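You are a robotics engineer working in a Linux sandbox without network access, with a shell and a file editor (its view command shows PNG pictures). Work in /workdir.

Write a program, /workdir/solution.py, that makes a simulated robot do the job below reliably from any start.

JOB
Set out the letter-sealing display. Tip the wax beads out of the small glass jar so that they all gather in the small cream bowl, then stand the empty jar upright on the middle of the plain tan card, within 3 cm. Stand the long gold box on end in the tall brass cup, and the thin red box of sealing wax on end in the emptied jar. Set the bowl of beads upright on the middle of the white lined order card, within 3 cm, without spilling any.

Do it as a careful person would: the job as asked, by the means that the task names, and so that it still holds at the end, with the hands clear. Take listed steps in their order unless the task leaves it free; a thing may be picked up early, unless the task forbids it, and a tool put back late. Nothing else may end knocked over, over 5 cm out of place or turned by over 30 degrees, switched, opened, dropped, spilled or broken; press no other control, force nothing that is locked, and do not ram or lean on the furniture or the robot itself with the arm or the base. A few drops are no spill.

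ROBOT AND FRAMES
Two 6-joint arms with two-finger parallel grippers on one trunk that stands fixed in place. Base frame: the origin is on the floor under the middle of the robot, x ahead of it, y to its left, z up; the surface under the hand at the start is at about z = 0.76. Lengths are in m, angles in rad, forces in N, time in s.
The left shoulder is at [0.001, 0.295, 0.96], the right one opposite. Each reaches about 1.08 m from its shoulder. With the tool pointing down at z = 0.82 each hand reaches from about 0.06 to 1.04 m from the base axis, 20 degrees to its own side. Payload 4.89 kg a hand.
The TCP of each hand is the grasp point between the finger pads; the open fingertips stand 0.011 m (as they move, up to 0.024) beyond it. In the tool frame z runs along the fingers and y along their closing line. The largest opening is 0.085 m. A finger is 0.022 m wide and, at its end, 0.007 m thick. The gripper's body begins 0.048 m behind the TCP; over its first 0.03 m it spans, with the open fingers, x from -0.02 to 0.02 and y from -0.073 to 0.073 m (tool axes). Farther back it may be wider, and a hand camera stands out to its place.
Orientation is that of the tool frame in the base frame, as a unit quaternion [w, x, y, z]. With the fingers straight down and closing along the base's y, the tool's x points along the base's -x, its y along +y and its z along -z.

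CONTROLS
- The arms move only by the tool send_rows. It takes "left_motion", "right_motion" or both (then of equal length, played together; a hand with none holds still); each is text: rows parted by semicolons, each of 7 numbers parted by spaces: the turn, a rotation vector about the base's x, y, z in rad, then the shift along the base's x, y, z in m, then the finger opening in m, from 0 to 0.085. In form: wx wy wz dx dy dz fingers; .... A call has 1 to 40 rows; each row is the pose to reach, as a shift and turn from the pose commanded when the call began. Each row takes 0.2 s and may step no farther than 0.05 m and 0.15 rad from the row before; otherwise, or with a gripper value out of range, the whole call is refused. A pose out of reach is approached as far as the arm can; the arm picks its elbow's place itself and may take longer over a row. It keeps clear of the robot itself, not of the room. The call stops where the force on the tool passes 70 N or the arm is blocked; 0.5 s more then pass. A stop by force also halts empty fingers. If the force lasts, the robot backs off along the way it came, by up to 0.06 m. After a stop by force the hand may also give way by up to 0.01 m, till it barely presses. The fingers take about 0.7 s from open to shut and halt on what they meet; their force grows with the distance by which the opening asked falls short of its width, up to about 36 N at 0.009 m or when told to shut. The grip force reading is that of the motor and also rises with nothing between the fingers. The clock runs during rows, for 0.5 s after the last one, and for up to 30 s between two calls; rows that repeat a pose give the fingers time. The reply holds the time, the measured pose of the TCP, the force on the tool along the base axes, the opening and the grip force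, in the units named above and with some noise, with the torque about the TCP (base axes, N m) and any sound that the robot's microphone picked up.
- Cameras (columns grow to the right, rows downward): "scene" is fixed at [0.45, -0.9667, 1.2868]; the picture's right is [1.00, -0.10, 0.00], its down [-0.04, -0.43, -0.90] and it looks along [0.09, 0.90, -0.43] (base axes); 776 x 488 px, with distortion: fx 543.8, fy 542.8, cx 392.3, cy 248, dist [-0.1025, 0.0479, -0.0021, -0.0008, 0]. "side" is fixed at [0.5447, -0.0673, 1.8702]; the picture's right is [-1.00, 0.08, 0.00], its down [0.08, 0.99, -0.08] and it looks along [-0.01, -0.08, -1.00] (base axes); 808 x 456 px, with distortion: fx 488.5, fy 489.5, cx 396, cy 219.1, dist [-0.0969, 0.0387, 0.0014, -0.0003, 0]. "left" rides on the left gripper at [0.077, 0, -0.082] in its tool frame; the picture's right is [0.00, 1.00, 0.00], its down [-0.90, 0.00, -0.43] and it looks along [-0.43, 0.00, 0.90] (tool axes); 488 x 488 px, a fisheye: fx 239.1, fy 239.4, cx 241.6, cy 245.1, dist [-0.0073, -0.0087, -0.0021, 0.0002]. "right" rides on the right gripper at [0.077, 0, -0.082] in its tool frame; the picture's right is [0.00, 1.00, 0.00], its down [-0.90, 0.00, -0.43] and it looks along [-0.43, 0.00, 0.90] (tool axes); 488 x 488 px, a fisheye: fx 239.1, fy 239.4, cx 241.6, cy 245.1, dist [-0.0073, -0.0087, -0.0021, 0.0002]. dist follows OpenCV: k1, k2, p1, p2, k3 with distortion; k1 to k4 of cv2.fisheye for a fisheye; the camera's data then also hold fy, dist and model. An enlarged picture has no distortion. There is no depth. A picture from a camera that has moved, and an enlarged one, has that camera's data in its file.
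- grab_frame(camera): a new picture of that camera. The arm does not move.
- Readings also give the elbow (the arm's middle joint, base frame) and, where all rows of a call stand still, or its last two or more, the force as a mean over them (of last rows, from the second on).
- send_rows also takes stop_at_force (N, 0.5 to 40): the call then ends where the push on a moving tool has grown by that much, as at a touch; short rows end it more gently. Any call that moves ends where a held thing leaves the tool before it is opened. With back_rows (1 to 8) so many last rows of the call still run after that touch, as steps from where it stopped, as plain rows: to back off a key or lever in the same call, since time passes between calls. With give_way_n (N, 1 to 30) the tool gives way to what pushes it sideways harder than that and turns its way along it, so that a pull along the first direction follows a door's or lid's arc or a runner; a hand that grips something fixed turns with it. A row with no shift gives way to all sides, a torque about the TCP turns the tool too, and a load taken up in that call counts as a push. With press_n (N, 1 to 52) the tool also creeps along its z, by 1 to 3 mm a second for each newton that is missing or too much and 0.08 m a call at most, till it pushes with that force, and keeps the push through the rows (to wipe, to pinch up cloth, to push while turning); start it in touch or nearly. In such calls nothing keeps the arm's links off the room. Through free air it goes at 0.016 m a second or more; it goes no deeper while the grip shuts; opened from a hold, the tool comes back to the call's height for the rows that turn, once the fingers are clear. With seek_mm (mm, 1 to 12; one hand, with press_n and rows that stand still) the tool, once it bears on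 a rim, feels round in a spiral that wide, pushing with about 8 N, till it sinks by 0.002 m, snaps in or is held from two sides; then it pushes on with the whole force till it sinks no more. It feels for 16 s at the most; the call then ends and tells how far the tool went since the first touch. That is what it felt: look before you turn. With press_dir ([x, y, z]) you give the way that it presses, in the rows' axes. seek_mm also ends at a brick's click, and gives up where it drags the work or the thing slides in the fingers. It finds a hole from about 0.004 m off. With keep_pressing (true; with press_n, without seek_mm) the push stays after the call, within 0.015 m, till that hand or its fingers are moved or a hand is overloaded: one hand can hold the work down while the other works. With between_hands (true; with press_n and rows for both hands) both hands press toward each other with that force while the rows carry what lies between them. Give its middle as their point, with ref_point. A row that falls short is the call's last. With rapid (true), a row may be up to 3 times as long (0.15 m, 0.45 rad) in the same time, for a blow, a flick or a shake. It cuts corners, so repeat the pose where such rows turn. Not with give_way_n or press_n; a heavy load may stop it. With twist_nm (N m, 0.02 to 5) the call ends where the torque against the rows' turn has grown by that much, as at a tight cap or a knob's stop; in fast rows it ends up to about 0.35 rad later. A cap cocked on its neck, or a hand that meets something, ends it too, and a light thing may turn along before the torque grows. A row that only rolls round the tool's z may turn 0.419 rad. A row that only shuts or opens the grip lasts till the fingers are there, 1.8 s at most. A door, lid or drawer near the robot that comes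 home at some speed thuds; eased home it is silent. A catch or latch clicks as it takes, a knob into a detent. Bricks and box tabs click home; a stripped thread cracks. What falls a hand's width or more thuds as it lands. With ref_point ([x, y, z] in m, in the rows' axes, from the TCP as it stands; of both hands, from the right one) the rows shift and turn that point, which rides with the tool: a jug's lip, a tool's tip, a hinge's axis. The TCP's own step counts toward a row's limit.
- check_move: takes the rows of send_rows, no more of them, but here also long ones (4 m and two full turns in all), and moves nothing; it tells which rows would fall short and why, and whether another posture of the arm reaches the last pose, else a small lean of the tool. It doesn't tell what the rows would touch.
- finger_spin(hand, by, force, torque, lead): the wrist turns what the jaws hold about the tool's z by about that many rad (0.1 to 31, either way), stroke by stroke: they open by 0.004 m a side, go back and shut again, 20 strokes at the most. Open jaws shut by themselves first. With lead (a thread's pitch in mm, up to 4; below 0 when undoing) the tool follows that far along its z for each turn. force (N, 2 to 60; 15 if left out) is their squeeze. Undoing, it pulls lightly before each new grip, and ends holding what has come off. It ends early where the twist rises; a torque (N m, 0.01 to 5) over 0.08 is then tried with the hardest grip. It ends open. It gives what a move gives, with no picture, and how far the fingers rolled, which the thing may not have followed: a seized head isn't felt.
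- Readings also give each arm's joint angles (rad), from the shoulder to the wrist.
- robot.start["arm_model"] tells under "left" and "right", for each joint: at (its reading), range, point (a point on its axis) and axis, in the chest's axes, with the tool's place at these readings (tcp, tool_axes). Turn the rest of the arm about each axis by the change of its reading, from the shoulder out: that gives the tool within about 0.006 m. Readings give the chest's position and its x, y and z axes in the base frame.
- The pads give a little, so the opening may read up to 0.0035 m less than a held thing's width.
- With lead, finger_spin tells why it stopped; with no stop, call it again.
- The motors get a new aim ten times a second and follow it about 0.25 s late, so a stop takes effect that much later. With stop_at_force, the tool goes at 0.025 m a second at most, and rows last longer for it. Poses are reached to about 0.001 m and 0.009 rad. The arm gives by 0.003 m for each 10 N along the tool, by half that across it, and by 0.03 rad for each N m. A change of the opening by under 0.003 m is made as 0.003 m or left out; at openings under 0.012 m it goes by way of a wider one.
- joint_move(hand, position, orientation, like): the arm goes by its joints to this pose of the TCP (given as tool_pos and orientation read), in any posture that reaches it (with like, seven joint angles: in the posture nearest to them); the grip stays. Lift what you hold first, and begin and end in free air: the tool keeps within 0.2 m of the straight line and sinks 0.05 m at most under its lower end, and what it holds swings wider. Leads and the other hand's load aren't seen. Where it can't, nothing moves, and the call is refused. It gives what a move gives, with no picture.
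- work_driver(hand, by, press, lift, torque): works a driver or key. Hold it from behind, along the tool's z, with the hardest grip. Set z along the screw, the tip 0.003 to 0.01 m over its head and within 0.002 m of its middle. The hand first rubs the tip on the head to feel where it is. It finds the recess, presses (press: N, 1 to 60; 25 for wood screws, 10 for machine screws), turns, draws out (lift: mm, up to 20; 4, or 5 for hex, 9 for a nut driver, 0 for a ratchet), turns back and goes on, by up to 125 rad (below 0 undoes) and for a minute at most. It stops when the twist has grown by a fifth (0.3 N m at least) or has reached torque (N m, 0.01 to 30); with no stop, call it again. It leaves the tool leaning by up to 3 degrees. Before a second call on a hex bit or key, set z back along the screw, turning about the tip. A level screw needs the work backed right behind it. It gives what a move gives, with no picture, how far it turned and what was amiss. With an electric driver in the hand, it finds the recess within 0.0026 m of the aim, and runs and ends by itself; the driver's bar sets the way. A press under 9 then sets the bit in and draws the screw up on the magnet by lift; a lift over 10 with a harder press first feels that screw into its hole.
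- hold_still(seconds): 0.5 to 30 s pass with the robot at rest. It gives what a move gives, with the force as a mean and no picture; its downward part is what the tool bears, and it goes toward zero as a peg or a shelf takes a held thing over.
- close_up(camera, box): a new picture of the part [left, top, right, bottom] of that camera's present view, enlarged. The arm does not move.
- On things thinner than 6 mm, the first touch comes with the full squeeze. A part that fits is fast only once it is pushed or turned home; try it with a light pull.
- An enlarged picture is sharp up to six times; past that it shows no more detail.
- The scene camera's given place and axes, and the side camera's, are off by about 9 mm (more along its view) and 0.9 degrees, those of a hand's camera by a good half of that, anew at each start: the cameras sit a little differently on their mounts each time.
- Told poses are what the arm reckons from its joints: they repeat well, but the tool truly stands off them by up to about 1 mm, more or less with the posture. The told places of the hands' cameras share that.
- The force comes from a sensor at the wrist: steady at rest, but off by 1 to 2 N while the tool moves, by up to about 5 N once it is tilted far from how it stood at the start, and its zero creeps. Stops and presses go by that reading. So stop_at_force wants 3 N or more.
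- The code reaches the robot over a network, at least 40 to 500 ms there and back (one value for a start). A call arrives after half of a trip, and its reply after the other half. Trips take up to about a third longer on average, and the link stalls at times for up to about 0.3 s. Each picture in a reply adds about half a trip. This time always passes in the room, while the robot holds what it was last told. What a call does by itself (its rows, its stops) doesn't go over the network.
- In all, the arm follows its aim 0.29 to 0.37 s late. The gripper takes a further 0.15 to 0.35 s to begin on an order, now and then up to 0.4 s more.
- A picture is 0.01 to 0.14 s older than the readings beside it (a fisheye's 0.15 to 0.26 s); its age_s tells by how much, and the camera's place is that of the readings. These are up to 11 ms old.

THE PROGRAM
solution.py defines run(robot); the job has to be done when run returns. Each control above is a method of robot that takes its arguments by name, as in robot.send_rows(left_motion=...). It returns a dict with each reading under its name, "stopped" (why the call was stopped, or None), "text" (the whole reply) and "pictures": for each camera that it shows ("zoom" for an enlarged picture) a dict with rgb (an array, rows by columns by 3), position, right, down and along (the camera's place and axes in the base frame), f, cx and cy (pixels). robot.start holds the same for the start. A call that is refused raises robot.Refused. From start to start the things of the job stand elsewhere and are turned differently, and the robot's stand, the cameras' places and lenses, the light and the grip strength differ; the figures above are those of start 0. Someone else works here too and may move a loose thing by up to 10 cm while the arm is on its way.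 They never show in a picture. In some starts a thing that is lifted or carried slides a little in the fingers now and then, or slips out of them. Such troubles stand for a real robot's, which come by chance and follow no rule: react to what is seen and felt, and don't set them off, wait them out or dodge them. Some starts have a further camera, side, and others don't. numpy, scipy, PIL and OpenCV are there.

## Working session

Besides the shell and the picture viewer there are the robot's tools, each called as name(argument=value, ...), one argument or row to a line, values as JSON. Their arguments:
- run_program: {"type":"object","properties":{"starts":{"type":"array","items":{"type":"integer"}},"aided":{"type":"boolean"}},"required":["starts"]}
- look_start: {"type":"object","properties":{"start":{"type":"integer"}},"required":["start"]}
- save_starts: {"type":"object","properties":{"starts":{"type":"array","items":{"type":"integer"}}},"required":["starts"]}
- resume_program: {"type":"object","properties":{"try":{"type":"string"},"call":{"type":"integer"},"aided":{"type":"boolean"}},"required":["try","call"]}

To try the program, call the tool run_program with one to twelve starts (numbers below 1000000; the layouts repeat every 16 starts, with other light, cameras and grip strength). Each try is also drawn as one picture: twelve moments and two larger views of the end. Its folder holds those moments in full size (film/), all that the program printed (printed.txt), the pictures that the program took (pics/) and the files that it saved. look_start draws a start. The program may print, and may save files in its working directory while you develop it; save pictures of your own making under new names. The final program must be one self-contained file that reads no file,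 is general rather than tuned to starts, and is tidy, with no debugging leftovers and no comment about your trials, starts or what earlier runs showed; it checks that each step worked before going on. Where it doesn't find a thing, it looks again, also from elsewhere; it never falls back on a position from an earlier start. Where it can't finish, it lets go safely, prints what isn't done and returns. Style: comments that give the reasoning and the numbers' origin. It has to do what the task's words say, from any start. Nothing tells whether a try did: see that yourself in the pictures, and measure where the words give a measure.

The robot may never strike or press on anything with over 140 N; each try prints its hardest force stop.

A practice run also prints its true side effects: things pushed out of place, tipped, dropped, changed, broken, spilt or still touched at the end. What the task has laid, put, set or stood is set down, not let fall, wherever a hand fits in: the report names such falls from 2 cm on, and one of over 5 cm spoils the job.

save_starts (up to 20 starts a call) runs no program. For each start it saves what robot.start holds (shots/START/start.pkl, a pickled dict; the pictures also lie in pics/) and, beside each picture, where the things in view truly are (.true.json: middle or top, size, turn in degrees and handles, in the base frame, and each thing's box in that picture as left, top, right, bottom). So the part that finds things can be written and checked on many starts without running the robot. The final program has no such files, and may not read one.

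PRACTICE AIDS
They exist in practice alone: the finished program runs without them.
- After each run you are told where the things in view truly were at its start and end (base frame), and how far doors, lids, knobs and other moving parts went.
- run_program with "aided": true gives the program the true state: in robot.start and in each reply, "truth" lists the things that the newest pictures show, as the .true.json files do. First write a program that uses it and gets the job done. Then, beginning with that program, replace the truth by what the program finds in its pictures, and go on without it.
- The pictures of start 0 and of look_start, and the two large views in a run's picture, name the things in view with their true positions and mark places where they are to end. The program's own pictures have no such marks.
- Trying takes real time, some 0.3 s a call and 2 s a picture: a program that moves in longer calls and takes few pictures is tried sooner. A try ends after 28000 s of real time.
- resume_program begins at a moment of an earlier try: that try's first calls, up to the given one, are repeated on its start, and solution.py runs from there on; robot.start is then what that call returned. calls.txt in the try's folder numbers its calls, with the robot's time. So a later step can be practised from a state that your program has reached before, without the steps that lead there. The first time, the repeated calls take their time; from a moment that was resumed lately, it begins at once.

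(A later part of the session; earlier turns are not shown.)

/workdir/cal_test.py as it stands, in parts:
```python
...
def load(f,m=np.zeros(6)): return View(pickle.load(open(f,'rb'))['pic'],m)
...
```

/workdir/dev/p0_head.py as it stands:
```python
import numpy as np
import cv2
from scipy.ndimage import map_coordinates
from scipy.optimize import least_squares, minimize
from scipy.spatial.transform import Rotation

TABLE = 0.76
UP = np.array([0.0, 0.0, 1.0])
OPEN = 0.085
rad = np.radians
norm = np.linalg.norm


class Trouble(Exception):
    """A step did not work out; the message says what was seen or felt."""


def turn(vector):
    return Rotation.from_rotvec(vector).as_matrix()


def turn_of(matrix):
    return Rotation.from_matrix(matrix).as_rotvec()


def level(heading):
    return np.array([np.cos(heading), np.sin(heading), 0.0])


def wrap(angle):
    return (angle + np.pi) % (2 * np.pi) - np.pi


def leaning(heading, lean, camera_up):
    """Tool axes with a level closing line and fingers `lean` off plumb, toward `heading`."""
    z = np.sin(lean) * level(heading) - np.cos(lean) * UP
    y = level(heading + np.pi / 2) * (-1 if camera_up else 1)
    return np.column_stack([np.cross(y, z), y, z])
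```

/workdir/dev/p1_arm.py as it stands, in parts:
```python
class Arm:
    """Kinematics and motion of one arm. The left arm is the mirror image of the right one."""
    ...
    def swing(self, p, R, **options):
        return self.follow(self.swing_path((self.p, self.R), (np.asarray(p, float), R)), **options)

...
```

View /workdir/v/a.png

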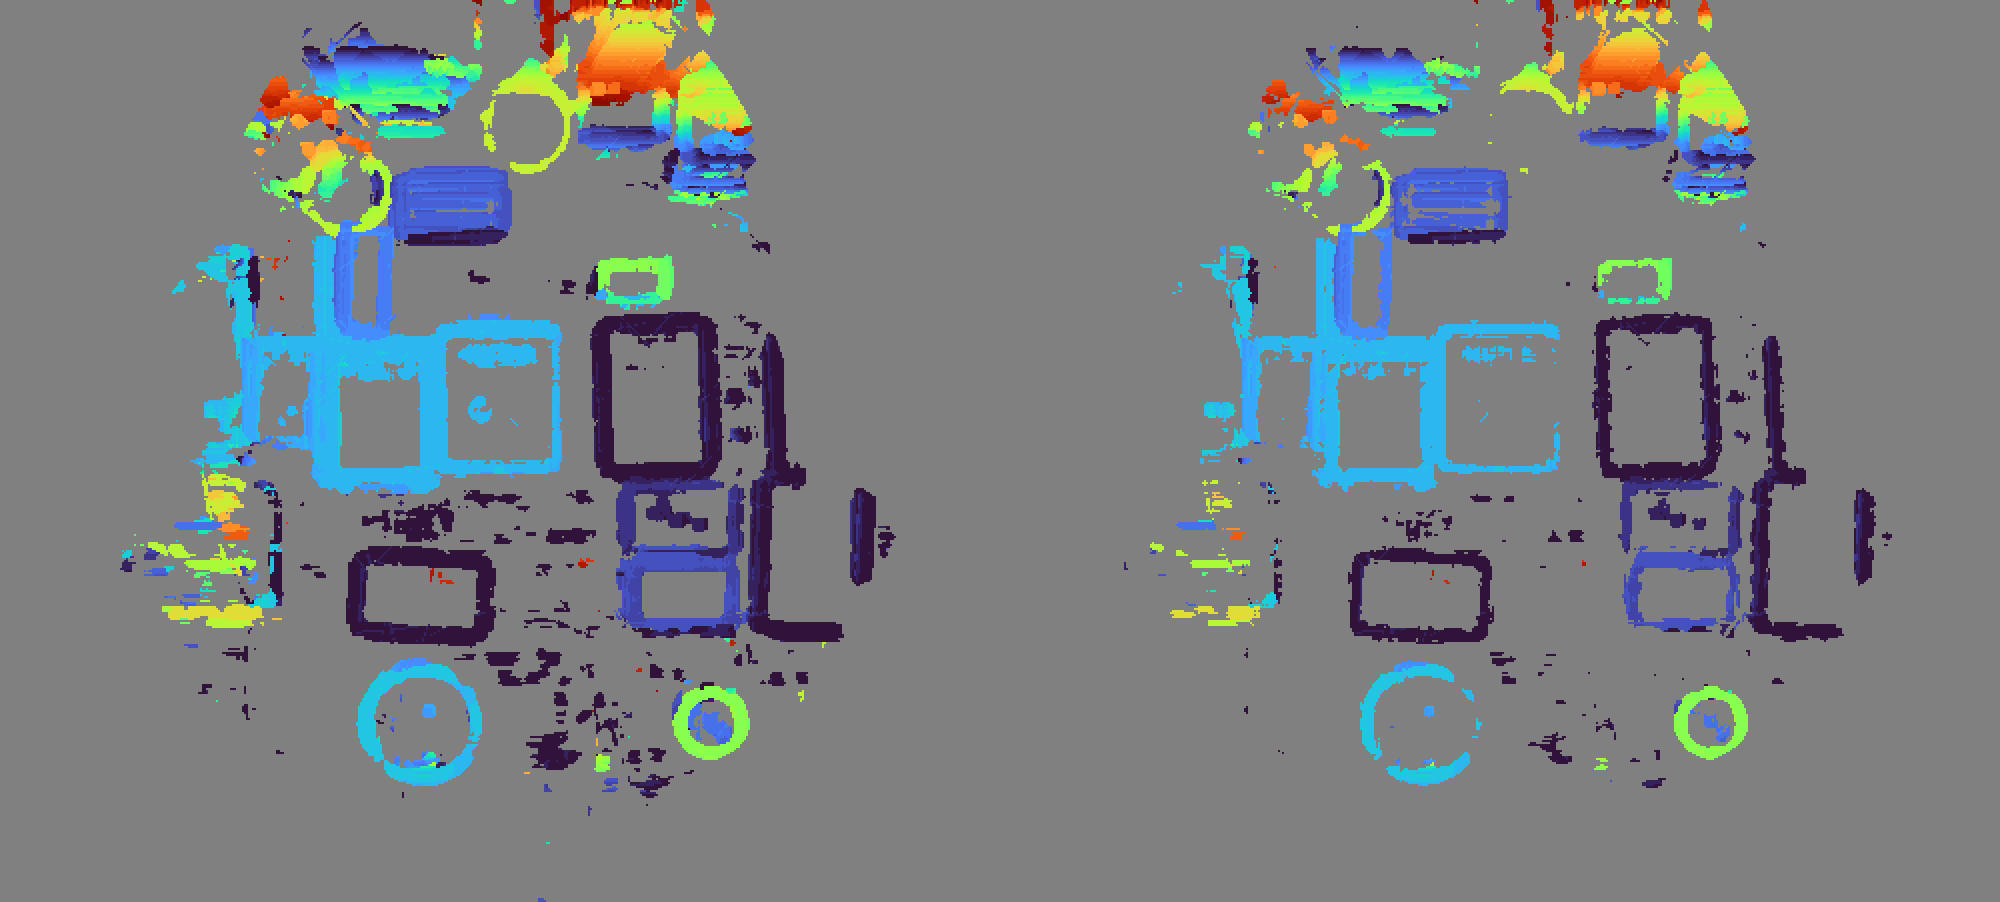

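```bash
cd /workdir; cat > dev/e3.py <<'E'
import pickle
CAM=np.array([.077,0,-.082])
SURVEY=[((.36,-.25,1.14),0,0,False),((.42,-.04,1.12),20,0,False),((.60,-.20,1.12),0,8,False),((.60,-.06,1.12),-70,20,True),((.84,-.08,1.10),-10,32,True),
        ((.86,-.22,1.10),45,32,True),((.76,-.14,1.12),70,25,True),((.52,-.16,1.12),110,25,True)]
def run(robot):
    arms={s:Arm(robot,s) for s in('left','right')}
    park=lambda a:(np.array([.36,-.52,1.15])*a.mirror,leaning(0,0,False))
    arms['left'].swing(*park(arms['left']))
    out={'left':[],'right':[],'truth':{}}
    for side in('right','left'):
        a=arms[side]; m=a.mirror[1]
        for i,(c,h,l,up) in enumerate(SURVEY):
            R=leaning(rad(h)*m,rad(l),up); p=np.array(c)*a.mirror-R@CAM
            st=a.swing(p,R,speed=.22,spin=.7)
            if st: print(side,i,st)
            r=robot.grab_frame(camera=side); out[side].append(r['pictures'][side])
            for t in r.get('truth',[]): out['truth'][t['name']]=t
        a.swing(*park(a),speed=.22,spin=.7)
    out['start']={k:v for k,v in robot.start.items()}
    pickle.dump(out,open('survey.pkl','wb'))
E
cat dev/p0_head.py dev/p1_arm.py dev/e3.py > solution.py
```

```text
(no output)
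```

run_program(
  starts=[0,2,3],
  aided=true,
)

```text
start 0: the program ran to its end; ended at 72 s after 37 calls; force stops 0; side effects: none; picture: runs/004_start0/film.png
truly, at the start (base frame, m): wax bead jar middle [0.408, -0.303, 0.802], turned 60.0 degrees; small bowl middle [0.336, -0.167, 0.784], turned 78.0 degrees; kraft card middle [0.55, 0.03, 0.76], turned -93.0 degrees; gold sticker box middle [0.867, 0.083, 0.775], turned -92.0 degrees; brass cup top [1.024, -0.077, 0.764], turned -90.0 degrees; sealing wax box middle [0.887, -0.027, 0.783], turned 8.0 degrees; bead jar top [0.408, -0.303, 0.764], turned 60.0 degrees; order card middle [0.75, -0.205, 0.76], turned -88.0 degrees; sticker pack middle [0.546, 0.245, 0.817], turned -90.0 degrees; sticker pack middle [0.574, 0.25, 0.819], turned -90.0 degrees; sticker pack middle [0.588, 0.255, 0.821], turned -90.0 degrees; sticker pack middle [0.632, 0.232, 0.825], turned -90.0 degrees; ink pad middle [0.59, -0.23, 0.768], turned -90.0 degrees; sticker pack middle [0.616, 0.248, 0.817], turned -90.0 degrees; sticker pack middle [0.602, 0.263, 0.817], turned -90.0 degrees; backing card middle [0.59, -0.36, 0.761], turned -92.0 degrees
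truly, at the end (base frame, m): wax bead jar middle [0.408, -0.303, 0.802], turned 60.0 degrees; small bowl middle [0.336, -0.167, 0.784], turned 78.0 degrees; kraft card middle [0.55, 0.03, 0.76], turned -93.0 degrees; gold sticker box middle [0.867, 0.083, 0.775], turned -92.0 degrees; brass cup top [1.024, -0.077, 0.764], turned -90.0 degrees; sealing wax box middle [0.887, -0.027, 0.783], turned 8.0 degrees; bead jar top [0.408, -0.303, 0.764], turned 60.0 degrees; order card middle [0.75, -0.205, 0.76], turned -88.0 degrees; wrapping cloth middle [0.389, -0.581, 0.76], its own corners [[0.233, -0.422, 0.761], [0.231, -0.725, 0.761], [0.535, -0.733, 0.761], [0.537, -0.431, 0.761]], 100% lying open
truly, parts that move: stamp frame slides from 0 (shut) to 14 (open) mm: -0 at the start, -0 to -0 on the way, -0 at the end

start 2: the program ran to its end; ended at 71 s after 37 calls; force stops 0; side effects: none; picture: runs/004_start2/film.png
truly, at the start (base frame, m): wax bead jar middle [0.375, -0.347, 0.802], turned -123.0 degrees; small bowl middle [0.337, -0.056, 0.784], turned -24.0 degrees; kraft card middle [0.5, 0.03, 0.76], turned -93.0 degrees; gold sticker box middle [0.817, 0.083, 0.775], turned -92.0 degrees; brass cup top [0.974, -0.077, 0.764], turned -90.0 degrees; sealing wax box middle [0.812, 0.122, 0.783], turned -90.0 degrees; bead jar top [0.375, -0.347, 0.764], turned -123.0 degrees; order card middle [0.7, -0.205, 0.76], turned -88.0 degrees; sticker pack middle [0.582, 0.232, 0.825], turned -90.0 degrees; sticker pack middle [0.538, 0.255, 0.821], turned -90.0 degrees; sticker pack middle [0.609, 0.234, 0.822], turned -90.0 degrees; sticker pack middle [0.524, 0.25, 0.819], turned -90.0 degrees; sticker pack middle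 [0.566, 0.248, 0.817], turned -90.0 degrees; sticker pack middle [0.595, 0.245, 0.819], turned -90.0 degrees; sticker pack middle [0.496, 0.245, 0.817], turned -90.0 degrees; sticker pack middle [0.552, 0.263, 0.817], turned -90.0 degrees
truly, at the end (base frame, m): wax bead jar middle [0.375, -0.347, 0.802], turned -123.0 degrees; small bowl middle [0.337, -0.056, 0.784], turned -24.0 degrees; kraft card middle [0.5, 0.03, 0.76], turned -93.0 degrees; gold sticker box middle [0.817, 0.083, 0.775], turned -92.0 degrees; brass cup top [0.974, -0.077, 0.764], turned -90.0 degrees; sealing wax box middle [0.812, 0.122, 0.783], turned -90.0 degrees; bead jar top [0.375, -0.347, 0.764], turned -123.0 degrees; order card middle [0.7, -0.205, 0.76], turned -88.0 degrees; wrapping cloth middle [0.339, -0.581, 0.76], its own corners [[0.183, -0.422, 0.761], [0.181, -0.725, 0.761], [0.485, -0.733, 0.761], [0.487, -0.431, 0.761]], 100% lying open; postal scale tare button middle [0.529, -0.655, 0.779], slid to -0.0 (shut 0.0, open 0.002)
truly, parts that move: stamp frame slides from 0 (shut) to 14 (open) mm: -0 at the start, -0 to -0 on the way, -0 at the end; postal scale tare button slides from 0 (shut) to 2 (open) mm: -0 at the start, -0 to -0 on the way, -0 at the end

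start 3: the program ran to its end; ended at 69 s after 37 calls; force stops 0; side effects: none; picture: runs/004_start3/film.png
truly, at the start (base frame, m): wax bead jar middle [0.398, -0.371, 0.802], turned -176.0 degrees; small bowl middle [0.376, -0.196, 0.784], turned -156.0 degrees; kraft card middle [0.55, -0.02, 0.76], turned -93.0 degrees; gold sticker box middle [0.87, -0.053, 0.775], turned 6.0 degrees; brass cup top [1.024, -0.127, 0.764], turned -90.0 degrees; sealing wax box middle [0.862, 0.072, 0.783], turned -90.0 degrees; bead jar top [0.398, -0.371, 0.764], turned -176.0 degrees; order card middle [0.75, -0.255, 0.76], turned -88.0 degrees; sticker pack middle [0.632, 0.182, 0.825], turned -90.0 degrees; sticker pack middle [0.546, 0.195, 0.817], turned -90.0 degrees; sticker pack middle [0.574, 0.2, 0.819], turned -90.0 degrees; sticker pack middle [0.588, 0.205, 0.821], turned -90.0 degrees; sticker pack middle [0.616, 0.198, 0.817], turned -90.0 degrees; sticker pack middle [0.659, 0.184, 0.822], turned -90.0 degrees; sticker pack middle [0.602, 0.213, 0.817], turned -90.0 degrees; sticker pack middle [0.645, 0.195, 0.819], turned -90.0 degrees
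truly, at the end (base frame, m): wax bead jar middle [0.398, -0.371, 0.802], turned -176.0 degrees; small bowl middle [0.376, -0.196, 0.784], turned -156.0 degrees; kraft card middle [0.55, -0.02, 0.76], turned -93.0 degrees; gold sticker box middle [0.87, -0.053, 0.775], turned 6.0 degrees; brass cup top [1.024, -0.127, 0.764], turned -90.0 degrees; sealing wax box middle [0.862, 0.072, 0.783], turned -90.0 degrees; bead jar top [0.398, -0.371, 0.764], turned -176.0 degrees; order card middle [0.75, -0.255, 0.76], turned -88.0 degrees; wrapping cloth middle [0.389, -0.631, 0.76], its own corners [[0.233, -0.472, 0.761], [0.231, -0.775, 0.761], [0.535, -0.783, 0.761], [0.537, -0.481, 0.761]], 100% lying open
truly, parts that move: postal scale tare button slides from 0 (shut) to 2 (open) mm: -0 at the start, -0 to -0 on the way, -0 at the end; stamp frame slides from 0 (shut) to 14 (open) mm: -0 at the start, -0 to -0 on the way, -0 at the end
```

```bash
cd /workdir; ls runs; python3 -c "
import pickle,glob
d=pickle.load(open(glob.glob('runs/*start3/survey.pkl')[0],'rb'))
for k,v in d['truth'].items(): print(v)
"
```

```text
002_start0
003_start1
004_start0
004_start2
004_start3
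{'name': 'wax bead jar', 'centre': [0.398, -0.371, 0.802], 'size': [0.064, 0.064, 0.085], 'yaw': -176.0, 'tilt': 0, 'foot_top_z': [0.76, 0.845]}
{'name': 'small bowl', 'centre': [0.376, -0.196, 0.784], 'size': [0.112, 0.109, 0.049], 'yaw': -156.0, 'tilt': 0, 'foot_top_z': [0.76, 0.809]}
{'name': 'kraft card', 'centre': [0.55, -0.02, 0.76], 'size': [0.127, 0.076, 0.001], 'yaw': -93.0, 'tilt': 0, 'foot_top_z': [0.76, 0.761]}
{'name': 'gold sticker box', 'centre': [0.87, -0.053, 0.775], 'size': [0.038, 0.1, 0.031], 'yaw': 6.0, 'tilt': 0, 'foot_top_z': [0.76, 0.791]}
{'name': 'brass cup', 'top': [1.024, -0.127, 0.764], 'size': [0.06, 0.06], 'yaw': -90.0}
{'name': 'sealing wax box', 'centre': [0.862, 0.072, 0.783], 'size': [0.014, 0.108, 0.046], 'yaw': -90.0, 'tilt': 0, 'foot_top_z': [0.76, 0.806]}
{'name': 'bead jar', 'top': [0.398, -0.371, 0.764], 'size': [0.044, 0.044], 'yaw': -176.0}
{'name': 'order card', 'centre': [0.75, -0.255, 0.76], 'size': [0.105, 0.148, 0.001], 'yaw': -88.0, 'tilt': 0, 'foot_top_z': [0.76, 0.761]}
{'name': 'ink pad', 'centre': [0.59, -0.28, 0.768], 'size': [0.11, 0.144, 0.016], 'yaw': -90.0, 'tilt': 0, 'foot_top_z': [0.76, 0.776]}
{'name': 'backing card', 'centre': [0.59, -0.41, 0.761], 'size': [0.1, 0.15, 0.002], 'yaw': -92.0, 'tilt': 0, 'foot_top_z': [0.76, 0.761]}
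{'name': 'greeting card box', 'centre': [0.733, 0.021, 0.793], 'size': [0.114, 0.14, 0.022], 'yaw': -90.0, 'tilt': 0, 'foot_top_z': [0.782, 0.804]}
{'name': 'sticker pack', 'centre': [0.659, 0.184, 0.822], 'size': [0.11, 0.002, 0.118], 'yaw': -90.0, 'tilt': 12, 'foot_top_z': [0.764, 0.88]}
{'name': 'self inking stamp', 'centre': [0.87, -0.23, 0.808], 'size': [0.07, 0.04, 0.072], 'yaw': -90.0, 'tilt': 0, 'foot_top_z': [0.772, 0.844]}
{'name': 'stamp frame', 'centre': [0.87, -0.23, 0.781], 'moves': 'slides', 'axis': [0.0, 0.0, 1.0], 'now': -0.0, 'shut_open': [0.0, 0.014]}
{'name': 'small print', 'centre': [0.744, -0.42, 0.761], 'corners': [[0.813, -0.463, 0.76], [0.81, -0.373, 0.76], [0.675, -0.378, 0.76], [0.678, -0.467, 0.76]], 'top_z': 0.761, 'own_corners': [[0.675, -0.378, 0.76], [0.678, -0.467, 0.76], [0.813, -0.463, 0.76], [0.81, -0.373, 0.76]], 'lies_open': 1.0}
{'name': 'black ink pen', 'centre': [0.98, 0.034, 0.836], 'size': [0.009, 0.009, 0.148], 'yaw': -91.0, 'tilt': 19, 'foot_top_z': [0.765, 0.908]}
{'name': 'blue ink pen', 'centre': [0.982, 0.044, 0.836], 'size': [0.009, 0.009, 0.15], 'yaw': -91.0, 'tilt': 22, 'foot_top_z': [0.764, 0.907]}
{'name': 'wooden stamp block', 'centre': [0.943, -0.05, 0.77], 'size': [0.104, 0.058, 0.02], 'yaw': -89.0, 'tilt': 0, 'foot_top_z': [0.76, 0.78]}
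{'name': 'list pad', 'centre': [1.055, -0.219, 0.836], 'size': [0.077, 0.011, 0.16], 'yaw': -90.0, 'tilt': 22, 'foot_top_z': [0.76, 0.912]}
{'name': 'postcard pack', 'centre': [1.026, -0.332, 0.813], 'size': [0.1, 0.007, 0.105], 'yaw': -90.0, 'tilt': 29, 'foot_top_z': [0.765, 0.86]}
{'name': 'paper rose', 'centre': [1.109, -0.15, 0.932], 'size': [0.051, 0.051, 0.317], 'yaw': -87.0, 'tilt': 6, 'foot_top_z': [0.771, 1.093]}
{'name': 'clear tray', 'centre': [0.602, 0.198, 0.785], 'size': [0.15, 0.118, 0.05], 'yaw': -90.0, 'tilt': 0, 'foot_top_z': [0.76, 0.81]}
{'name': 'clear lid', 'centre': [0.792, 0.227, 0.783], 'size': [0.153, 0.211, 0.01], 'yaw': -90.0, 'tilt': 0, 'foot_top_z': [0.778, 0.788]}
{'name': 'gift tag box', 'centre': [0.755, 0.115, 0.793], 'size': [0.057, 0.103, 0.022], 'yaw': -92.0, 'tilt': 0, 'foot_top_z': [0.782, 0.804]}
{'name': 'red ink pen', 'centre': [0.974, 0.063, 0.828], 'size': [0.009, 0.009, 0.142], 'yaw': -88.0, 'tilt': 30, 'foot_top_z': [0.763, 0.892]}
{'name': 'brown ink pen', 'centre': [0.981, 0.054, 0.833], 'size': [0.009, 0.009, 0.148], 'yaw': -90.0, 'tilt': 26, 'foot_top_z': [0.764, 0.902]}
{'name': 'banded letter paper', 'centre': [0.792, 0.227, 0.8], 'size': [0.142, 0.2, 0.017], 'yaw': -91.0, 'tilt': 0, 'foot_top_z': [0.791, 0.808]}
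{'name': 'stationery box', 'centre': [0.792, 0.227, 0.801], 'size': [0.15, 0.208, 0.026], 'yaw': -91.0, 'tilt': 0, 'foot_top_z': [0.787, 0.814]}
{'name': 'note card pack', 'centre': [0.94, 0.307, 0.797], 'size': [0.117, 0.005, 0.074], 'yaw': -90.0, 'tilt': 10, 'foot_top_z': [0.76, 0.834]}
{'name': 'bookmark', 'centre': [1.005, 0.322, 0.858], 'size': [0.048, 0.001, 0.178], 'yaw': -109.0, 'tilt': 19, 'foot_top_z': [0.766, 0.949]}
{'name': 'large boxed eraser', 'centre': [0.948, 0.218, 0.788], 'size': [0.027, 0.04, 0.056], 'yaw': -102.0, 'tilt': 0, 'foot_top_z': [0.76, 0.816]}
```

run_program(
  starts=[17,4,5,6,7,9,10,11,13,14,15],
  aided=true,
)

```text
start 17: the program ran to its end; ended at 78 s after 37 calls; force stops 0; side effects: none; picture: runs/005_start17/film.png
truly, at the start (base frame, m): wax bead jar middle [0.372, -0.21, 0.802], turned 50.0 degrees; small bowl middle [0.371, 0.079, 0.784], turned 125.0 degrees; kraft card middle [0.5, 0.08, 0.76], turned -93.0 degrees; gold sticker box middle [0.817, 0.133, 0.775], turned -92.0 degrees; brass cup top [0.974, -0.027, 0.764], turned -90.0 degrees; sealing wax box middle [0.812, 0.172, 0.783], turned -90.0 degrees; bead jar top [0.372, -0.21, 0.764], turned 50.0 degrees; order card middle [0.7, -0.155, 0.76], turned -88.0 degrees; sticker pack middle [0.582, 0.282, 0.825], turned -90.0 degrees; sticker pack middle [0.609, 0.284, 0.822], turned -90.0 degrees; sticker pack middle [0.595, 0.295, 0.819], turned -90.0 degrees; sticker pack middle [0.566, 0.298, 0.817], turned -90.0 degrees; sticker pack middle [0.538, 0.305, 0.821], turned -90.0 degrees; sticker pack middle [0.552, 0.313, 0.817], turned -90.0 degrees; ink pad middle [0.54, -0.18, 0.768], turned -90.0 degrees; sticker pack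 middle [0.524, 0.3, 0.819], turned -90.0 degrees
truly, at the end (base frame, m): wax bead jar middle [0.372, -0.21, 0.802], turned 50.0 degrees; small bowl middle [0.371, 0.079, 0.784], turned 125.0 degrees; kraft card middle [0.5, 0.08, 0.76], turned -93.0 degrees; gold sticker box middle [0.817, 0.133, 0.775], turned -92.0 degrees; brass cup top [0.974, -0.027, 0.764], turned -90.0 degrees; sealing wax box middle [0.812, 0.172, 0.783], turned -90.0 degrees; bead jar top [0.372, -0.21, 0.764], turned 50.0 degrees; order card middle [0.7, -0.155, 0.76], turned -88.0 degrees; wrapping cloth middle [0.339, -0.531, 0.76], its own corners [[0.183, -0.372, 0.761], [0.181, -0.675, 0.761], [0.485, -0.683, 0.761], [0.487, -0.381, 0.761]], 100% lying open; postal scale tare button middle [0.529, -0.605, 0.779], slid to -0.0 (shut 0.0, open 0.002); sticker pack middle [0.496, 0.295, 0.817], turned -90.0 degrees; sticker pack middle [0.524, 0.3, 0.819], turned -90.0 degrees; sticker pack middle [0.538, 0.305, 0.821], turned -90.0 degrees; sticker pack middle [0.552, 0.313, 0.817], turned -90.0 degrees
truly, parts that move: stamp frame slides from 0 (shut) to 14 (open) mm: -0 at the start, -0 to -0 on the way, -0 at the end; postal scale tare button slides from 0 (shut) to 2 (open) mm: -0 at the start, -0 to -0 on the way, -0 at the end

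start 4: the program ran to its end; ended at 68 s after 37 calls; force stops 0; side effects: none; picture: runs/005_start4/film.png
truly, at the start (base frame, m): wax bead jar middle [0.332, -0.214, 0.802], turned -44.0 degrees; small bowl middle [0.315, -0.095, 0.784], turned 96.0 degrees; kraft card middle [0.5, 0.08, 0.76], turned -93.0 degrees; gold sticker box middle [0.817, 0.133, 0.775], turned -92.0 degrees; brass cup top [0.974, -0.027, 0.764], turned -90.0 degrees; sealing wax box middle [0.812, 0.172, 0.783], turned -90.0 degrees; bead jar top [0.332, -0.214, 0.764], turned -44.0 degrees; order card middle [0.7, -0.155, 0.76], turned -88.0 degrees; sticker pack middle [0.582, 0.282, 0.825], turned -90.0 degrees; sticker pack middle [0.524, 0.3, 0.819], turned -90.0 degrees; sticker pack middle [0.538, 0.305, 0.821], turned -90.0 degrees; sticker pack middle [0.609, 0.284, 0.822], turned -90.0 degrees; sticker pack middle [0.496, 0.295, 0.817], turned -90.0 degrees; sticker pack middle [0.566, 0.298, 0.817], turned -90.0 degrees; sticker pack middle [0.595, 0.295, 0.819], turned -90.0 degrees; sticker pack middle [0.552, 0.313, 0.817], turned -90.0 degrees
truly, at the end (base frame, m): wax bead jar middle [0.332, -0.214, 0.802], turned -44.0 degrees; small bowl middle [0.315, -0.095, 0.784], turned 96.0 degrees; kraft card middle [0.5, 0.08, 0.76], turned -93.0 degrees; gold sticker box middle [0.817, 0.133, 0.775], turned -92.0 degrees; brass cup top [0.974, -0.027, 0.764], turned -90.0 degrees; sealing wax box middle [0.812, 0.172, 0.783], turned -90.0 degrees; bead jar top [0.332, -0.214, 0.764], turned -44.0 degrees; order card middle [0.7, -0.155, 0.76], turned -88.0 degrees; wrapping cloth middle [0.339, -0.531, 0.76], its own corners [[0.183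, -0.372, 0.761], [0.181, -0.675, 0.761], [0.485, -0.683, 0.761], [0.487, -0.381, 0.761]], 100% lying open; postal scale tare button middle [0.529, -0.605, 0.779], slid to -0.0 (shut 0.0, open 0.002); sticker pack middle [0.496, 0.295, 0.817], turned -90.0 degrees; sticker pack middle [0.524, 0.3, 0.819], turned -90.0 degrees; sticker pack middle [0.538, 0.305, 0.821], turned -90.0 degrees; sticker pack middle [0.552, 0.313, 0.817], turned -90.0 degrees
truly, parts that move: stamp frame slides from 0 (shut) to 14 (open) mm: -0 at the start, -0 to -0 on the way, -0 at the end; postal scale tare button slides from 0 (shut) to 2 (open) mm: -0 at the start, -0 to -0 on the way, -0 at the end

start 5: the program ran to its end; ended at 68 s after 37 calls; force stops 0; side effects: none; picture: runs/005_start5/film.png
truly, at the start (base frame, m): wax bead jar middle [0.357, -0.213, 0.802], turned -75.0 degrees; small bowl middle [0.346, 0.091, 0.784], turned -26.0 degrees; kraft card middle [0.5, 0.18, 0.76], turned -93.0 degrees; gold sticker box middle [0.817, 0.233, 0.775], turned -92.0 degrees; brass cup top [0.974, 0.073, 0.764], turned -90.0 degrees; sealing wax box middle [0.812, 0.272, 0.783], turned -90.0 degrees; bead jar top [0.357, -0.213, 0.764], turned -75.0 degrees; order card middle [0.7, -0.055, 0.76], turned -88.0 degrees; sticker pack middle [0.582, 0.382, 0.825], turned -90.0 degrees; sticker pack middle [0.538, 0.405, 0.821], turned -90.0 degrees; sticker pack middle [0.524, 0.4, 0.819], turned -90.0 degrees; sticker pack middle [0.609, 0.384, 0.822], turned -90.0 degrees; sticker pack middle [0.496, 0.395, 0.817], turned -90.0 degrees; sticker pack middle [0.566, 0.398, 0.817], turned -90.0 degrees; sticker pack middle [0.595, 0.395, 0.819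], turned -90.0 degrees; sticker pack middle [0.552, 0.413, 0.817], turned -90.0 degrees
truly, at the end (base frame, m): wax bead jar middle [0.357, -0.213, 0.802], turned -75.0 degrees; small bowl middle [0.346, 0.091, 0.784], turned -26.0 degrees; kraft card middle [0.5, 0.18, 0.76], turned -93.0 degrees; gold sticker box middle [0.817, 0.233, 0.775], turned -92.0 degrees; brass cup top [0.974, 0.073, 0.764], turned -90.0 degrees; sealing wax box middle [0.812, 0.272, 0.783], turned -90.0 degrees; bead jar top [0.357, -0.213, 0.764], turned -75.0 degrees; order card middle [0.7, -0.055, 0.76], turned -88.0 degrees; sticker pack middle [0.496, 0.395, 0.817], turned -90.0 degrees; sticker pack middle [0.524, 0.4, 0.819], turned -90.0 degrees; sticker pack middle [0.538, 0.405, 0.821], turned -90.0 degrees; wrapping cloth middle [0.339, -0.431, 0.76], its own corners [[0.183, -0.272, 0.761], [0.181, -0.575, 0.761], [0.485, -0.583, 0.761], [0.487, -0.281, 0.761]], 100% lying open; sticker pack middle [0.552, 0.413, 0.817], turned -90.0 degrees; postal scale tare button middle [0.529, -0.505, 0.779], slid to -0.0 (shut 0.0, open 0.002); sticker pack middle [0.566, 0.398, 0.817], turned -90.0 degrees; sticker pack middle [0.582, 0.382, 0.825], turned -90.0 degrees
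truly, parts that move: postal scale tare button slides from 0 (shut) to 2 (open) mm: -0 at the start, -0 to -0 on the way, -0 at the end; stamp frame slides from 0 (shut) to 14 (open) mm: -0 at the start, -0 to -0 on the way, -0 at the end; second small drawer slides from 0 (shut) to 50 (open) mm: 0 at the start, 0 to 0 on the way, 0 at the end

start 6: the program ran to its end; ended at 66 s after 37 calls; force stops 0; side effects: none; picture: runs/005_start6/film.png
truly, at the start (base frame, m): wax bead jar middle [0.382, -0.141, 0.802], turned -137.0 degrees; small bowl middle [0.321, 0.156, 0.784], turned 63.0 degrees; kraft card middle [0.5, 0.18, 0.76], turned -93.0 degrees; gold sticker box middle [0.816, 0.125, 0.775], turned -169.0 degrees; brass cup top [0.974, 0.073, 0.764], turned -90.0 degrees; sealing wax box middle [0.812, 0.272, 0.783], turned -90.0 degrees; bead jar top [0.382, -0.141, 0.764], turned -137.0 degrees; order card middle [0.7, -0.055, 0.76], turned -88.0 degrees; sticker pack middle [0.582, 0.382, 0.825], turned -90.0 degrees; sticker pack middle [0.496, 0.395, 0.817], turned -90.0 degrees; sticker pack middle [0.524, 0.4, 0.819], turned -90.0 degrees; sticker pack middle [0.538, 0.405, 0.821], turned -90.0 degrees; sticker pack middle [0.566, 0.398, 0.817], turned -90.0 degrees; sticker pack middle [0.609, 0.384, 0.822], turned -90.0 degrees; sticker pack middle [0.595, 0.395, 0.819], turned -90.0 degrees; sticker pack middle [0.552, 0.413, 0.817], turned -90.0 degrees
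truly, at the end (base frame, m): wax bead jar middle [0.382, -0.141, 0.802], turned -137.0 degrees; small bowl middle [0.321, 0.156, 0.784], turned 63.0 degrees; kraft card middle [0.5, 0.18, 0.76], turned -93.0 degrees; gold sticker box middle [0.816, 0.125, 0.775], turned -169.0 degrees; brass cup top [0.974, 0.073, 0.764], turned -90.0 degrees; sealing wax box middle [0.812, 0.272, 0.783], turned -90.0 degrees; bead jar top [0.382, -0.141, 0.764], turned -137.0 degrees; order card middle [0.7, -0.055, 0.76], turned -88.0 degrees; sticker pack middle [0.496, 0.395, 0.817], turned -90.0 degrees; sticker pack middle [0.524, 0.4, 0.819], turned -90.0 degrees; sticker pack middle [0.538, 0.405, 0.821], turned -90.0 degrees; wrapping cloth middle [0.339, -0.431, 0.76], its own corners [[0.183, -0.272, 0.761], [0.181, -0.575, 0.761], [0.485, -0.583, 0.761], [0.487, -0.281, 0.761]], 100% lying open; sticker pack middle [0.552, 0.413, 0.817], turned -90.0 degrees; postal scale tare button middle [0.529, -0.505, 0.779], slid to -0.0 (shut 0.0, open 0.002); sticker pack middle [0.566, 0.398, 0.817], turned -90.0 degrees; sticker pack middle [0.582, 0.382, 0.825], turned -90.0 degrees
truly, parts that move: postal scale tare button slides from 0 (shut) to 2 (open) mm: -0 at the start, -0 to -0 on the way, -0 at the end; stamp frame slides from 0 (shut) to 14 (open) mm: -0 at the start, -0 to -0 on the way, -0 at the end; second small drawer slides from 0 (shut) to 50 (open) mm: 0 at the start, 0 to 0 on the way, 0 at the end

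start 7: the program ran to its end; ended at 69 s after 37 calls; force stops 0; side effects: none; picture: runs/005_start7/film.png
truly, at the start (base frame, m): wax bead jar middle [0.284, -0.266, 0.802], turned -153.0 degrees; small bowl middle [0.363, 0.016, 0.784], turned -97.0 degrees; kraft card middle [0.5, 0.08, 0.76], turned -93.0 degrees; gold sticker box middle [0.817, 0.133, 0.775], turned -92.0 degrees; brass cup top [0.974, -0.027, 0.764], turned -90.0 degrees; sealing wax box middle [0.812, 0.172, 0.783], turned -90.0 degrees; bead jar top [0.284, -0.266, 0.764], turned -153.0 degrees; order card middle [0.7, -0.155, 0.76], turned -88.0 degrees; ink pad middle [0.54, -0.18, 0.768], turned -90.0 degrees; sticker pack middle [0.582, 0.282, 0.825], turned -90.0 degrees; backing card middle [0.54, -0.31, 0.761], turned -92.0 degrees; sticker pack middle [0.538, 0.305, 0.821], turned -90.0 degrees; sticker pack middle [0.524, 0.3, 0.819], turned -90.0 degrees; sticker pack middle [0.496, 0.295, 0.817], turned -90.0 degrees; sticker pack middle [0.566, 0.298, 0.817], turned -90.0 degrees; sticker pack middle [0.609, 0.284, 0.822], turned -90.0 degrees
truly, at the end (base frame, m): wax bead jar middle [0.284, -0.266, 0.802], turned -153.0 degrees; small bowl middle [0.363, 0.016, 0.784], turned -97.0 degrees; kraft card middle [0.5, 0.08, 0.76], turned -93.0 degrees; gold sticker box middle [0.817, 0.133, 0.775], turned -92.0 degrees; brass cup top [0.974, -0.027, 0.764], turned -90.0 degrees; sealing wax box middle [0.812, 0.172, 0.783], turned -90.0 degrees; bead jar top [0.284, -0.266, 0.764], turned -153.0 degrees; order card middle [0.7, -0.155, 0.76], turned -88.0 degrees; wrapping cloth middle [0.339, -0.531, 0.76], its own corners [[0.183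, -0.372, 0.761], [0.181, -0.675, 0.761], [0.485, -0.683, 0.761], [0.487, -0.381, 0.761]], 100% lying open; postal scale tare button middle [0.529, -0.605, 0.779], slid to -0.0 (shut 0.0, open 0.002); sticker pack middle [0.496, 0.295, 0.817], turned -90.0 degrees; sticker pack middle [0.524, 0.3, 0.819], turned -90.0 degrees; sticker pack middle [0.538, 0.305, 0.821], turned -90.0 degrees; sticker pack middle [0.552, 0.313, 0.817], turned -90.0 degrees
truly, parts that move: wrapping drawer slides from 0 (shut) to 300 (open) mm: 0 at the start, 0 to 0 on the way, 0 at the end; stamp frame slides from 0 (shut) to 14 (open) mm: -0 at the start, -0 to -0 on the way, -0 at the end; postal scale tare button slides from 0 (shut) to 2 (open) mm: -0 at the start, -0 to -0 on the way, -0 at the end

start 9: the program ran to its end; ended at 66 s after 37 calls; force stops 0; side effects: none; picture: runs/005_start9/film.png
truly, at the start (base frame, m): wax bead jar middle [0.392, -0.202, 0.802], turned -23.0 degrees; small bowl middle [0.421, -0.02, 0.784], turned -84.0 degrees; kraft card middle [0.55, 0.08, 0.76], turned -93.0 degrees; gold sticker box middle [0.867, 0.133, 0.775], turned -92.0 degrees; brass cup top [1.024, -0.027, 0.764], turned -90.0 degrees; sealing wax box middle [0.862, 0.172, 0.783], turned -90.0 degrees; bead jar top [0.392, -0.202, 0.764], turned -23.0 degrees; order card middle [0.75, -0.155, 0.76], turned -88.0 degrees; sticker pack middle [0.546, 0.295, 0.817], turned -90.0 degrees; sticker pack middle [0.574, 0.3, 0.819], turned -90.0 degrees; sticker pack middle [0.632, 0.282, 0.825], turned -90.0 degrees; sticker pack middle [0.588, 0.305, 0.821], turned -90.0 degrees; sticker pack middle [0.616, 0.298, 0.817], turned -90.0 degrees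; sticker pack middle [0.602, 0.313, 0.817], turned -90.0 degrees; sticker pack middle [0.659, 0.284, 0.822], turned -90.0 degrees; sticker pack middle [0.645, 0.295, 0.819], turned -90.0 degrees
truly, at the end (base frame, m): wax bead jar middle [0.392, -0.202, 0.802], turned -23.0 degrees; small bowl middle [0.421, -0.02, 0.784], turned -84.0 degrees; kraft card middle [0.55, 0.08, 0.76], turned -93.0 degrees; gold sticker box middle [0.867, 0.133, 0.775], turned -92.0 degrees; brass cup top [1.024, -0.027, 0.764], turned -90.0 degrees; sealing wax box middle [0.862, 0.172, 0.783], turned -90.0 degrees; bead jar top [0.392, -0.202, 0.764], turned -23.0 degrees; order card middle [0.75, -0.155, 0.76], turned -88.0 degrees; wrapping cloth middle [0.389, -0.531, 0.76], its own corners [[0.233, -0.372, 0.761], [0.231, -0.675, 0.761], [0.535, -0.683, 0.761], [0.537, -0.381, 0.761]], 100% lying open; postal scale tare button middle [0.579, -0.605, 0.779], slid to -0.0 (shut 0.0, open 0.002); sticker pack middle [0.546, 0.295, 0.817], turned -90.0 degrees
truly, parts that move: wrapping drawer slides from 0 (shut) to 300 (open) mm: 0 at the start, 0 to 0 on the way, 0 at the end; stamp frame slides from 0 (shut) to 14 (open) mm: -0 at the start, -0 to -0 on the way, -0 at the end; postal scale tare button slides from 0 (shut) to 2 (open) mm: -0 at the start, -0 to -0 on the way, -0 at the end

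start 10: the program ran to its end; ended at 76 s after 37 calls; force stops 0; side effects: none; picture: runs/005_start10/film.png
truly, at the start (base frame, m): wax bead jar middle [0.308, -0.352, 0.802], turned -57.0 degrees; small bowl middle [0.456, -0.149, 0.784], turned -84.0 degrees; kraft card middle [0.55, -0.02, 0.76], turned -93.0 degrees; gold sticker box middle [0.866, -0.015, 0.775], turned -2.0 degrees; brass cup top [1.024, -0.127, 0.764], turned -90.0 degrees; sealing wax box middle [0.862, 0.072, 0.783], turned -90.0 degrees; bead jar top [0.308, -0.352, 0.764], turned -57.0 degrees; order card middle [0.75, -0.255, 0.76], turned -88.0 degrees; sticker pack middle [0.632, 0.182, 0.825], turned -90.0 degrees; sticker pack middle [0.546, 0.195, 0.817], turned -90.0 degrees; sticker pack middle [0.574, 0.2, 0.819], turned -90.0 degrees; sticker pack middle [0.588, 0.205, 0.821], turned -90.0 degrees; sticker pack middle [0.659, 0.184, 0.822], turned -90.0 degrees; sticker pack middle [0.616, 0.198, 0.817], turned -90.0 degrees; sticker pack middle [0.645, 0.195, 0.819], turned -90.0 degrees; sticker pack middle [0.602, 0.213, 0.817], turned -90.0 degrees
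truly, at the end (base frame, m): wax bead jar middle [0.308, -0.352, 0.802], turned -57.0 degrees; small bowl middle [0.456, -0.149, 0.784], turned -84.0 degrees; kraft card middle [0.55, -0.02, 0.76], turned -93.0 degrees; gold sticker box middle [0.866, -0.015, 0.775], turned -2.0 degrees; brass cup top [1.024, -0.127, 0.764], turned -90.0 degrees; sealing wax box middle [0.862, 0.072, 0.783], turned -90.0 degrees; bead jar top [0.308, -0.352, 0.764], turned -57.0 degrees; order card middle [0.75, -0.255, 0.76], turned -88.0 degrees; wrapping cloth middle [0.389, -0.631, 0.76], its own corners [[0.233, -0.472, 0.761], [0.231, -0.775, 0.761], [0.535, -0.783, 0.761], [0.537, -0.481, 0.761]], 100% lying open
truly, parts that move: stamp frame slides from 0 (shut) to 14 (open) mm: -0 at the start, -0 to -0 on the way, -0 at the end

start 11: the program ran to its end; ended at 67 s after 37 calls; force stops 0; side effects: none; picture: runs/005_start11/film.png
truly, at the start (base frame, m): wax bead jar middle [0.387, -0.345, 0.802], turned 152.0 degrees; small bowl middle [0.344, -0.031, 0.784], turned 66.0 degrees; kraft card middle [0.5, 0.03, 0.76], turned -93.0 degrees; gold sticker box middle [0.81, -0.04, 0.775], turned 176.0 degrees; brass cup top [0.974, -0.077, 0.764], turned -90.0 degrees; sealing wax box middle [0.812, 0.122, 0.783], turned -90.0 degrees; bead jar top [0.387, -0.345, 0.764], turned 152.0 degrees; order card middle [0.7, -0.205, 0.76], turned -88.0 degrees; backing card middle [0.54, -0.36, 0.761], turned -92.0 degrees; ink pad middle [0.54, -0.23, 0.768], turned -90.0 degrees; small print middle [0.694, -0.37, 0.761], its own corners [[0.625, -0.328, 0.76], [0.628, -0.417, 0.76], [0.763, -0.413, 0.76], [0.76, -0.323, 0.76]], 100%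 lying open; sticker pack middle [0.496, 0.245, 0.817], turned -90.0 degrees; sticker pack middle [0.524, 0.25, 0.819], turned -90.0 degrees; sticker pack middle [0.582, 0.232, 0.825], turned -90.0 degrees; sticker pack middle [0.538, 0.255, 0.821], turned -90.0 degrees; sticker pack middle [0.566, 0.248, 0.817], turned -90.0 degrees
truly, at the end (base frame, m): wax bead jar middle [0.387, -0.345, 0.802], turned 152.0 degrees; small bowl middle [0.344, -0.031, 0.784], turned 66.0 degrees; kraft card middle [0.5, 0.03, 0.76], turned -93.0 degrees; gold sticker box middle [0.81, -0.04, 0.775], turned 176.0 degrees; brass cup top [0.974, -0.077, 0.764], turned -90.0 degrees; sealing wax box middle [0.812, 0.122, 0.783], turned -90.0 degrees; bead jar top [0.387, -0.345, 0.764], turned 152.0 degrees; order card middle [0.7, -0.205, 0.76], turned -88.0 degrees; wrapping cloth middle [0.339, -0.581, 0.76], its own corners [[0.183, -0.422, 0.761], [0.181, -0.725, 0.761], [0.485, -0.733, 0.761], [0.487, -0.431, 0.761]], 100% lying open; postal scale tare button middle [0.529, -0.655, 0.779], slid to -0.0 (shut 0.0, open 0.002)
truly, parts that move: stamp frame slides from 0 (shut) to 14 (open) mm: -0 at the start, -0 to -0 on the way, -0 at the end; postal scale tare button slides from 0 (shut) to 2 (open) mm: -0 at the start, -0 to -0 on the way, -0 at the end

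start 13: the program ran to its end; ended at 72 s after 37 calls; force stops 0; side effects: none; picture: runs/005_start13/film.png
truly, at the start (base frame, m): wax bead jar middle [0.266, -0.093, 0.802], turned 160.0 degrees; small bowl middle [0.38, -0.084, 0.784], turned -2.0 degrees; kraft card middle [0.5, 0.08, 0.76], turned -93.0 degrees; gold sticker box middle [0.817, 0.133, 0.775], turned -92.0 degrees; brass cup top [0.974, -0.027, 0.764], turned -90.0 degrees; sealing wax box middle [0.812, 0.172, 0.783], turned -90.0 degrees; bead jar top [0.266, -0.093, 0.764], turned 160.0 degrees; order card middle [0.7, -0.155, 0.76], turned -88.0 degrees; sticker pack middle [0.582, 0.282, 0.825], turned -90.0 degrees; sticker pack middle [0.524, 0.3, 0.819], turned -90.0 degrees; sticker pack middle [0.538, 0.305, 0.821], turned -90.0 degrees; sticker pack middle [0.496, 0.295, 0.817], turned -90.0 degrees; sticker pack middle [0.566, 0.298, 0.817], turned -90.0 degrees; sticker pack middle [0.552, 0.313, 0.817], turned -90.0 degrees; sticker pack middle [0.609, 0.284, 0.822], turned -90.0 degrees; sticker pack middle [0.595, 0.295, 0.819], turned -90.0 degrees
truly, at the end (base frame, m): wax bead jar middle [0.266, -0.093, 0.802], turned 160.0 degrees; small bowl middle [0.38, -0.084, 0.784], turned -2.0 degrees; kraft card middle [0.5, 0.08, 0.76], turned -93.0 degrees; gold sticker box middle [0.817, 0.133, 0.775], turned -92.0 degrees; brass cup top [0.974, -0.027, 0.764], turned -90.0 degrees; sealing wax box middle [0.812, 0.172, 0.783], turned -90.0 degrees; bead jar top [0.266, -0.093, 0.764], turned 160.0 degrees; order card middle [0.7, -0.155, 0.76], turned -88.0 degrees; wrapping cloth middle [0.339, -0.531, 0.76], its own corners [[0.183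, -0.372, 0.761], [0.181, -0.675, 0.761], [0.485, -0.683, 0.761], [0.487, -0.381, 0.761]], 100% lying open; postal scale tare button middle [0.529, -0.605, 0.779], slid to -0.0 (shut 0.0, open 0.002); sticker pack middle [0.496, 0.295, 0.817], turned -90.0 degrees; sticker pack middle [0.524, 0.3, 0.819], turned -90.0 degrees; sticker pack middle [0.538, 0.305, 0.821], turned -90.0 degrees; sticker pack middle [0.552, 0.313, 0.817], turned -90.0 degrees
truly, parts that move: stamp frame slides from 0 (shut) to 14 (open) mm: -0 at the start, -0 to -0 on the way, -0 at the end; postal scale tare button slides from 0 (shut) to 2 (open) mm: -0 at the start, -0 to -0 on the way, -0 at the end

start 14: the program ran to its end; ended at 71 s after 37 calls; force stops 0; side effects: none; picture: runs/005_start14/film.png
truly, at the start (base frame, m): wax bead jar middle [0.468, -0.075, 0.802], turned 6.0 degrees; small bowl middle [0.341, -0.002, 0.784], turned -25.0 degrees; kraft card middle [0.55, 0.13, 0.76], turned -93.0 degrees; gold sticker box middle [0.859, 0.02, 0.775], turned -179.0 degrees; brass cup top [0.951, -0.032, 0.764], turned 179.0 degrees; sealing wax box middle [0.862, 0.222, 0.783], turned -90.0 degrees; bead jar top [0.468, -0.075, 0.764], turned 6.0 degrees; order card middle [0.75, -0.105, 0.76], turned -88.0 degrees; backing card middle [0.59, -0.26, 0.761], turned -92.0 degrees; ink pad middle [0.59, -0.13, 0.768], turned -90.0 degrees; sticker pack middle [0.546, 0.345, 0.817], turned -90.0 degrees; sticker pack middle [0.574, 0.35, 0.819], turned -90.0 degrees; sticker pack middle [0.588, 0.355, 0.821], turned -90.0 degrees; sticker pack middle [0.632, 0.332, 0.825], turned -90.0 degrees; sticker pack middle [0.616, 0.348, 0.817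], turned -90.0 degrees; sticker pack middle [0.602, 0.363, 0.817], turned -90.0 degrees
truly, at the end (base frame, m): wax bead jar middle [0.468, -0.075, 0.802], turned 6.0 degrees; small bowl middle [0.341, -0.002, 0.784], turned -25.0 degrees; kraft card middle [0.55, 0.13, 0.76], turned -93.0 degrees; gold sticker box middle [0.859, 0.02, 0.775], turned -179.0 degrees; brass cup top [0.951, -0.032, 0.764], turned 179.0 degrees; sealing wax box middle [0.862, 0.222, 0.783], turned -90.0 degrees; bead jar top [0.468, -0.075, 0.764], turned 6.0 degrees; order card middle [0.75, -0.105, 0.76], turned -88.0 degrees; wrapping cloth middle [0.389, -0.481, 0.76], its own corners [[0.233, -0.322, 0.761], [0.231, -0.625, 0.761], [0.535, -0.633, 0.761], [0.537, -0.331, 0.761]], 100% lying open; sticker pack middle [0.546, 0.345, 0.817], turned -90.0 degrees; sticker pack middle [0.574, 0.35, 0.819], turned -90.0 degrees; postal scale tare button middle [0.579, -0.555, 0.779], slid to -0.0 (shut 0.0, open 0.002); sticker pack middle [0.588, 0.355, 0.821], turned -90.0 degrees; sticker pack middle [0.602, 0.363, 0.817], turned -90.0 degrees
truly, parts that move: postal scale tare button slides from 0 (shut) to 2 (open) mm: -0 at the start, -0 to -0 on the way, -0 at the end; stamp frame slides from 0 (shut) to 14 (open) mm: -0 at the start, -0 to -0 on the way, -0 at the end

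start 15: the program ran to its end; ended at 70 s after 37 calls; force stops 0; side effects: none; picture: runs/005_start15/film.png
truly, at the start (base frame, m): wax bead jar middle [0.402, -0.22, 0.802], turned 37.0 degrees; small bowl middle [0.294, 0.041, 0.784], turned -77.0 degrees; kraft card middle [0.5, 0.13, 0.76], turned -93.0 degrees; gold sticker box middle [0.817, 0.183, 0.775], turned -92.0 degrees; brass cup top [0.974, 0.023, 0.764], turned -90.0 degrees; sealing wax box middle [0.804, 0.065, 0.783], turned -4.0 degrees; bead jar top [0.402, -0.22, 0.764], turned 37.0 degrees; order card middle [0.7, -0.105, 0.76], turned -88.0 degrees; backing card middle [0.54, -0.26, 0.761], turned -92.0 degrees; ink pad middle [0.54, -0.13, 0.768], turned -90.0 degrees; sticker pack middle [0.582, 0.332, 0.825], turned -90.0 degrees; sticker pack middle [0.524, 0.35, 0.819], turned -90.0 degrees; sticker pack middle [0.496, 0.345, 0.817], turned -90.0 degrees; sticker pack middle [0.538, 0.355, 0.821], turned -90.0 degrees; sticker pack middle [0.609, 0.334, 0.822], turned -90.0 degrees; sticker pack middle [0.566, 0.348, 0.817], turned -90.0 degrees
truly, at the end (base frame, m): wax bead jar middle [0.402, -0.22, 0.802], turned 37.0 degrees; small bowl middle [0.294, 0.041, 0.784], turned -77.0 degrees; kraft card middle [0.5, 0.13, 0.76], turned -93.0 degrees; gold sticker box middle [0.817, 0.183, 0.775], turned -92.0 degrees; brass cup top [0.974, 0.023, 0.764], turned -90.0 degrees; sealing wax box middle [0.804, 0.065, 0.783], turned -4.0 degrees; bead jar top [0.402, -0.22, 0.764], turned 37.0 degrees; order card middle [0.7, -0.105, 0.76], turned -88.0 degrees; wrapping cloth middle [0.339, -0.481, 0.76], its own corners [[0.183, -0.322, 0.761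], [0.181, -0.625, 0.761], [0.485, -0.633, 0.761], [0.487, -0.331, 0.761]], 100% lying open; sticker pack middle [0.496, 0.345, 0.817], turned -90.0 degrees; sticker pack middle [0.524, 0.35, 0.819], turned -90.0 degrees; postal scale tare button middle [0.529, -0.555, 0.779], slid to -0.0 (shut 0.0, open 0.002); sticker pack middle [0.538, 0.355, 0.821], turned -90.0 degrees; sticker pack middle [0.552, 0.363, 0.817], turned -90.0 degrees; sticker pack middle [0.566, 0.348, 0.817], turned -90.0 degrees; sticker pack middle [0.582, 0.332, 0.825], turned -90.0 degrees
truly, parts that move: stamp frame slides from 0 (shut) to 14 (open) mm: -0 at the start, -0 to -0 on the way, -0 at the end; postal scale tare button slides from 0 (shut) to 2 (open) mm: -0 at the start, -0 to -0 on the way, -0 at the end
```

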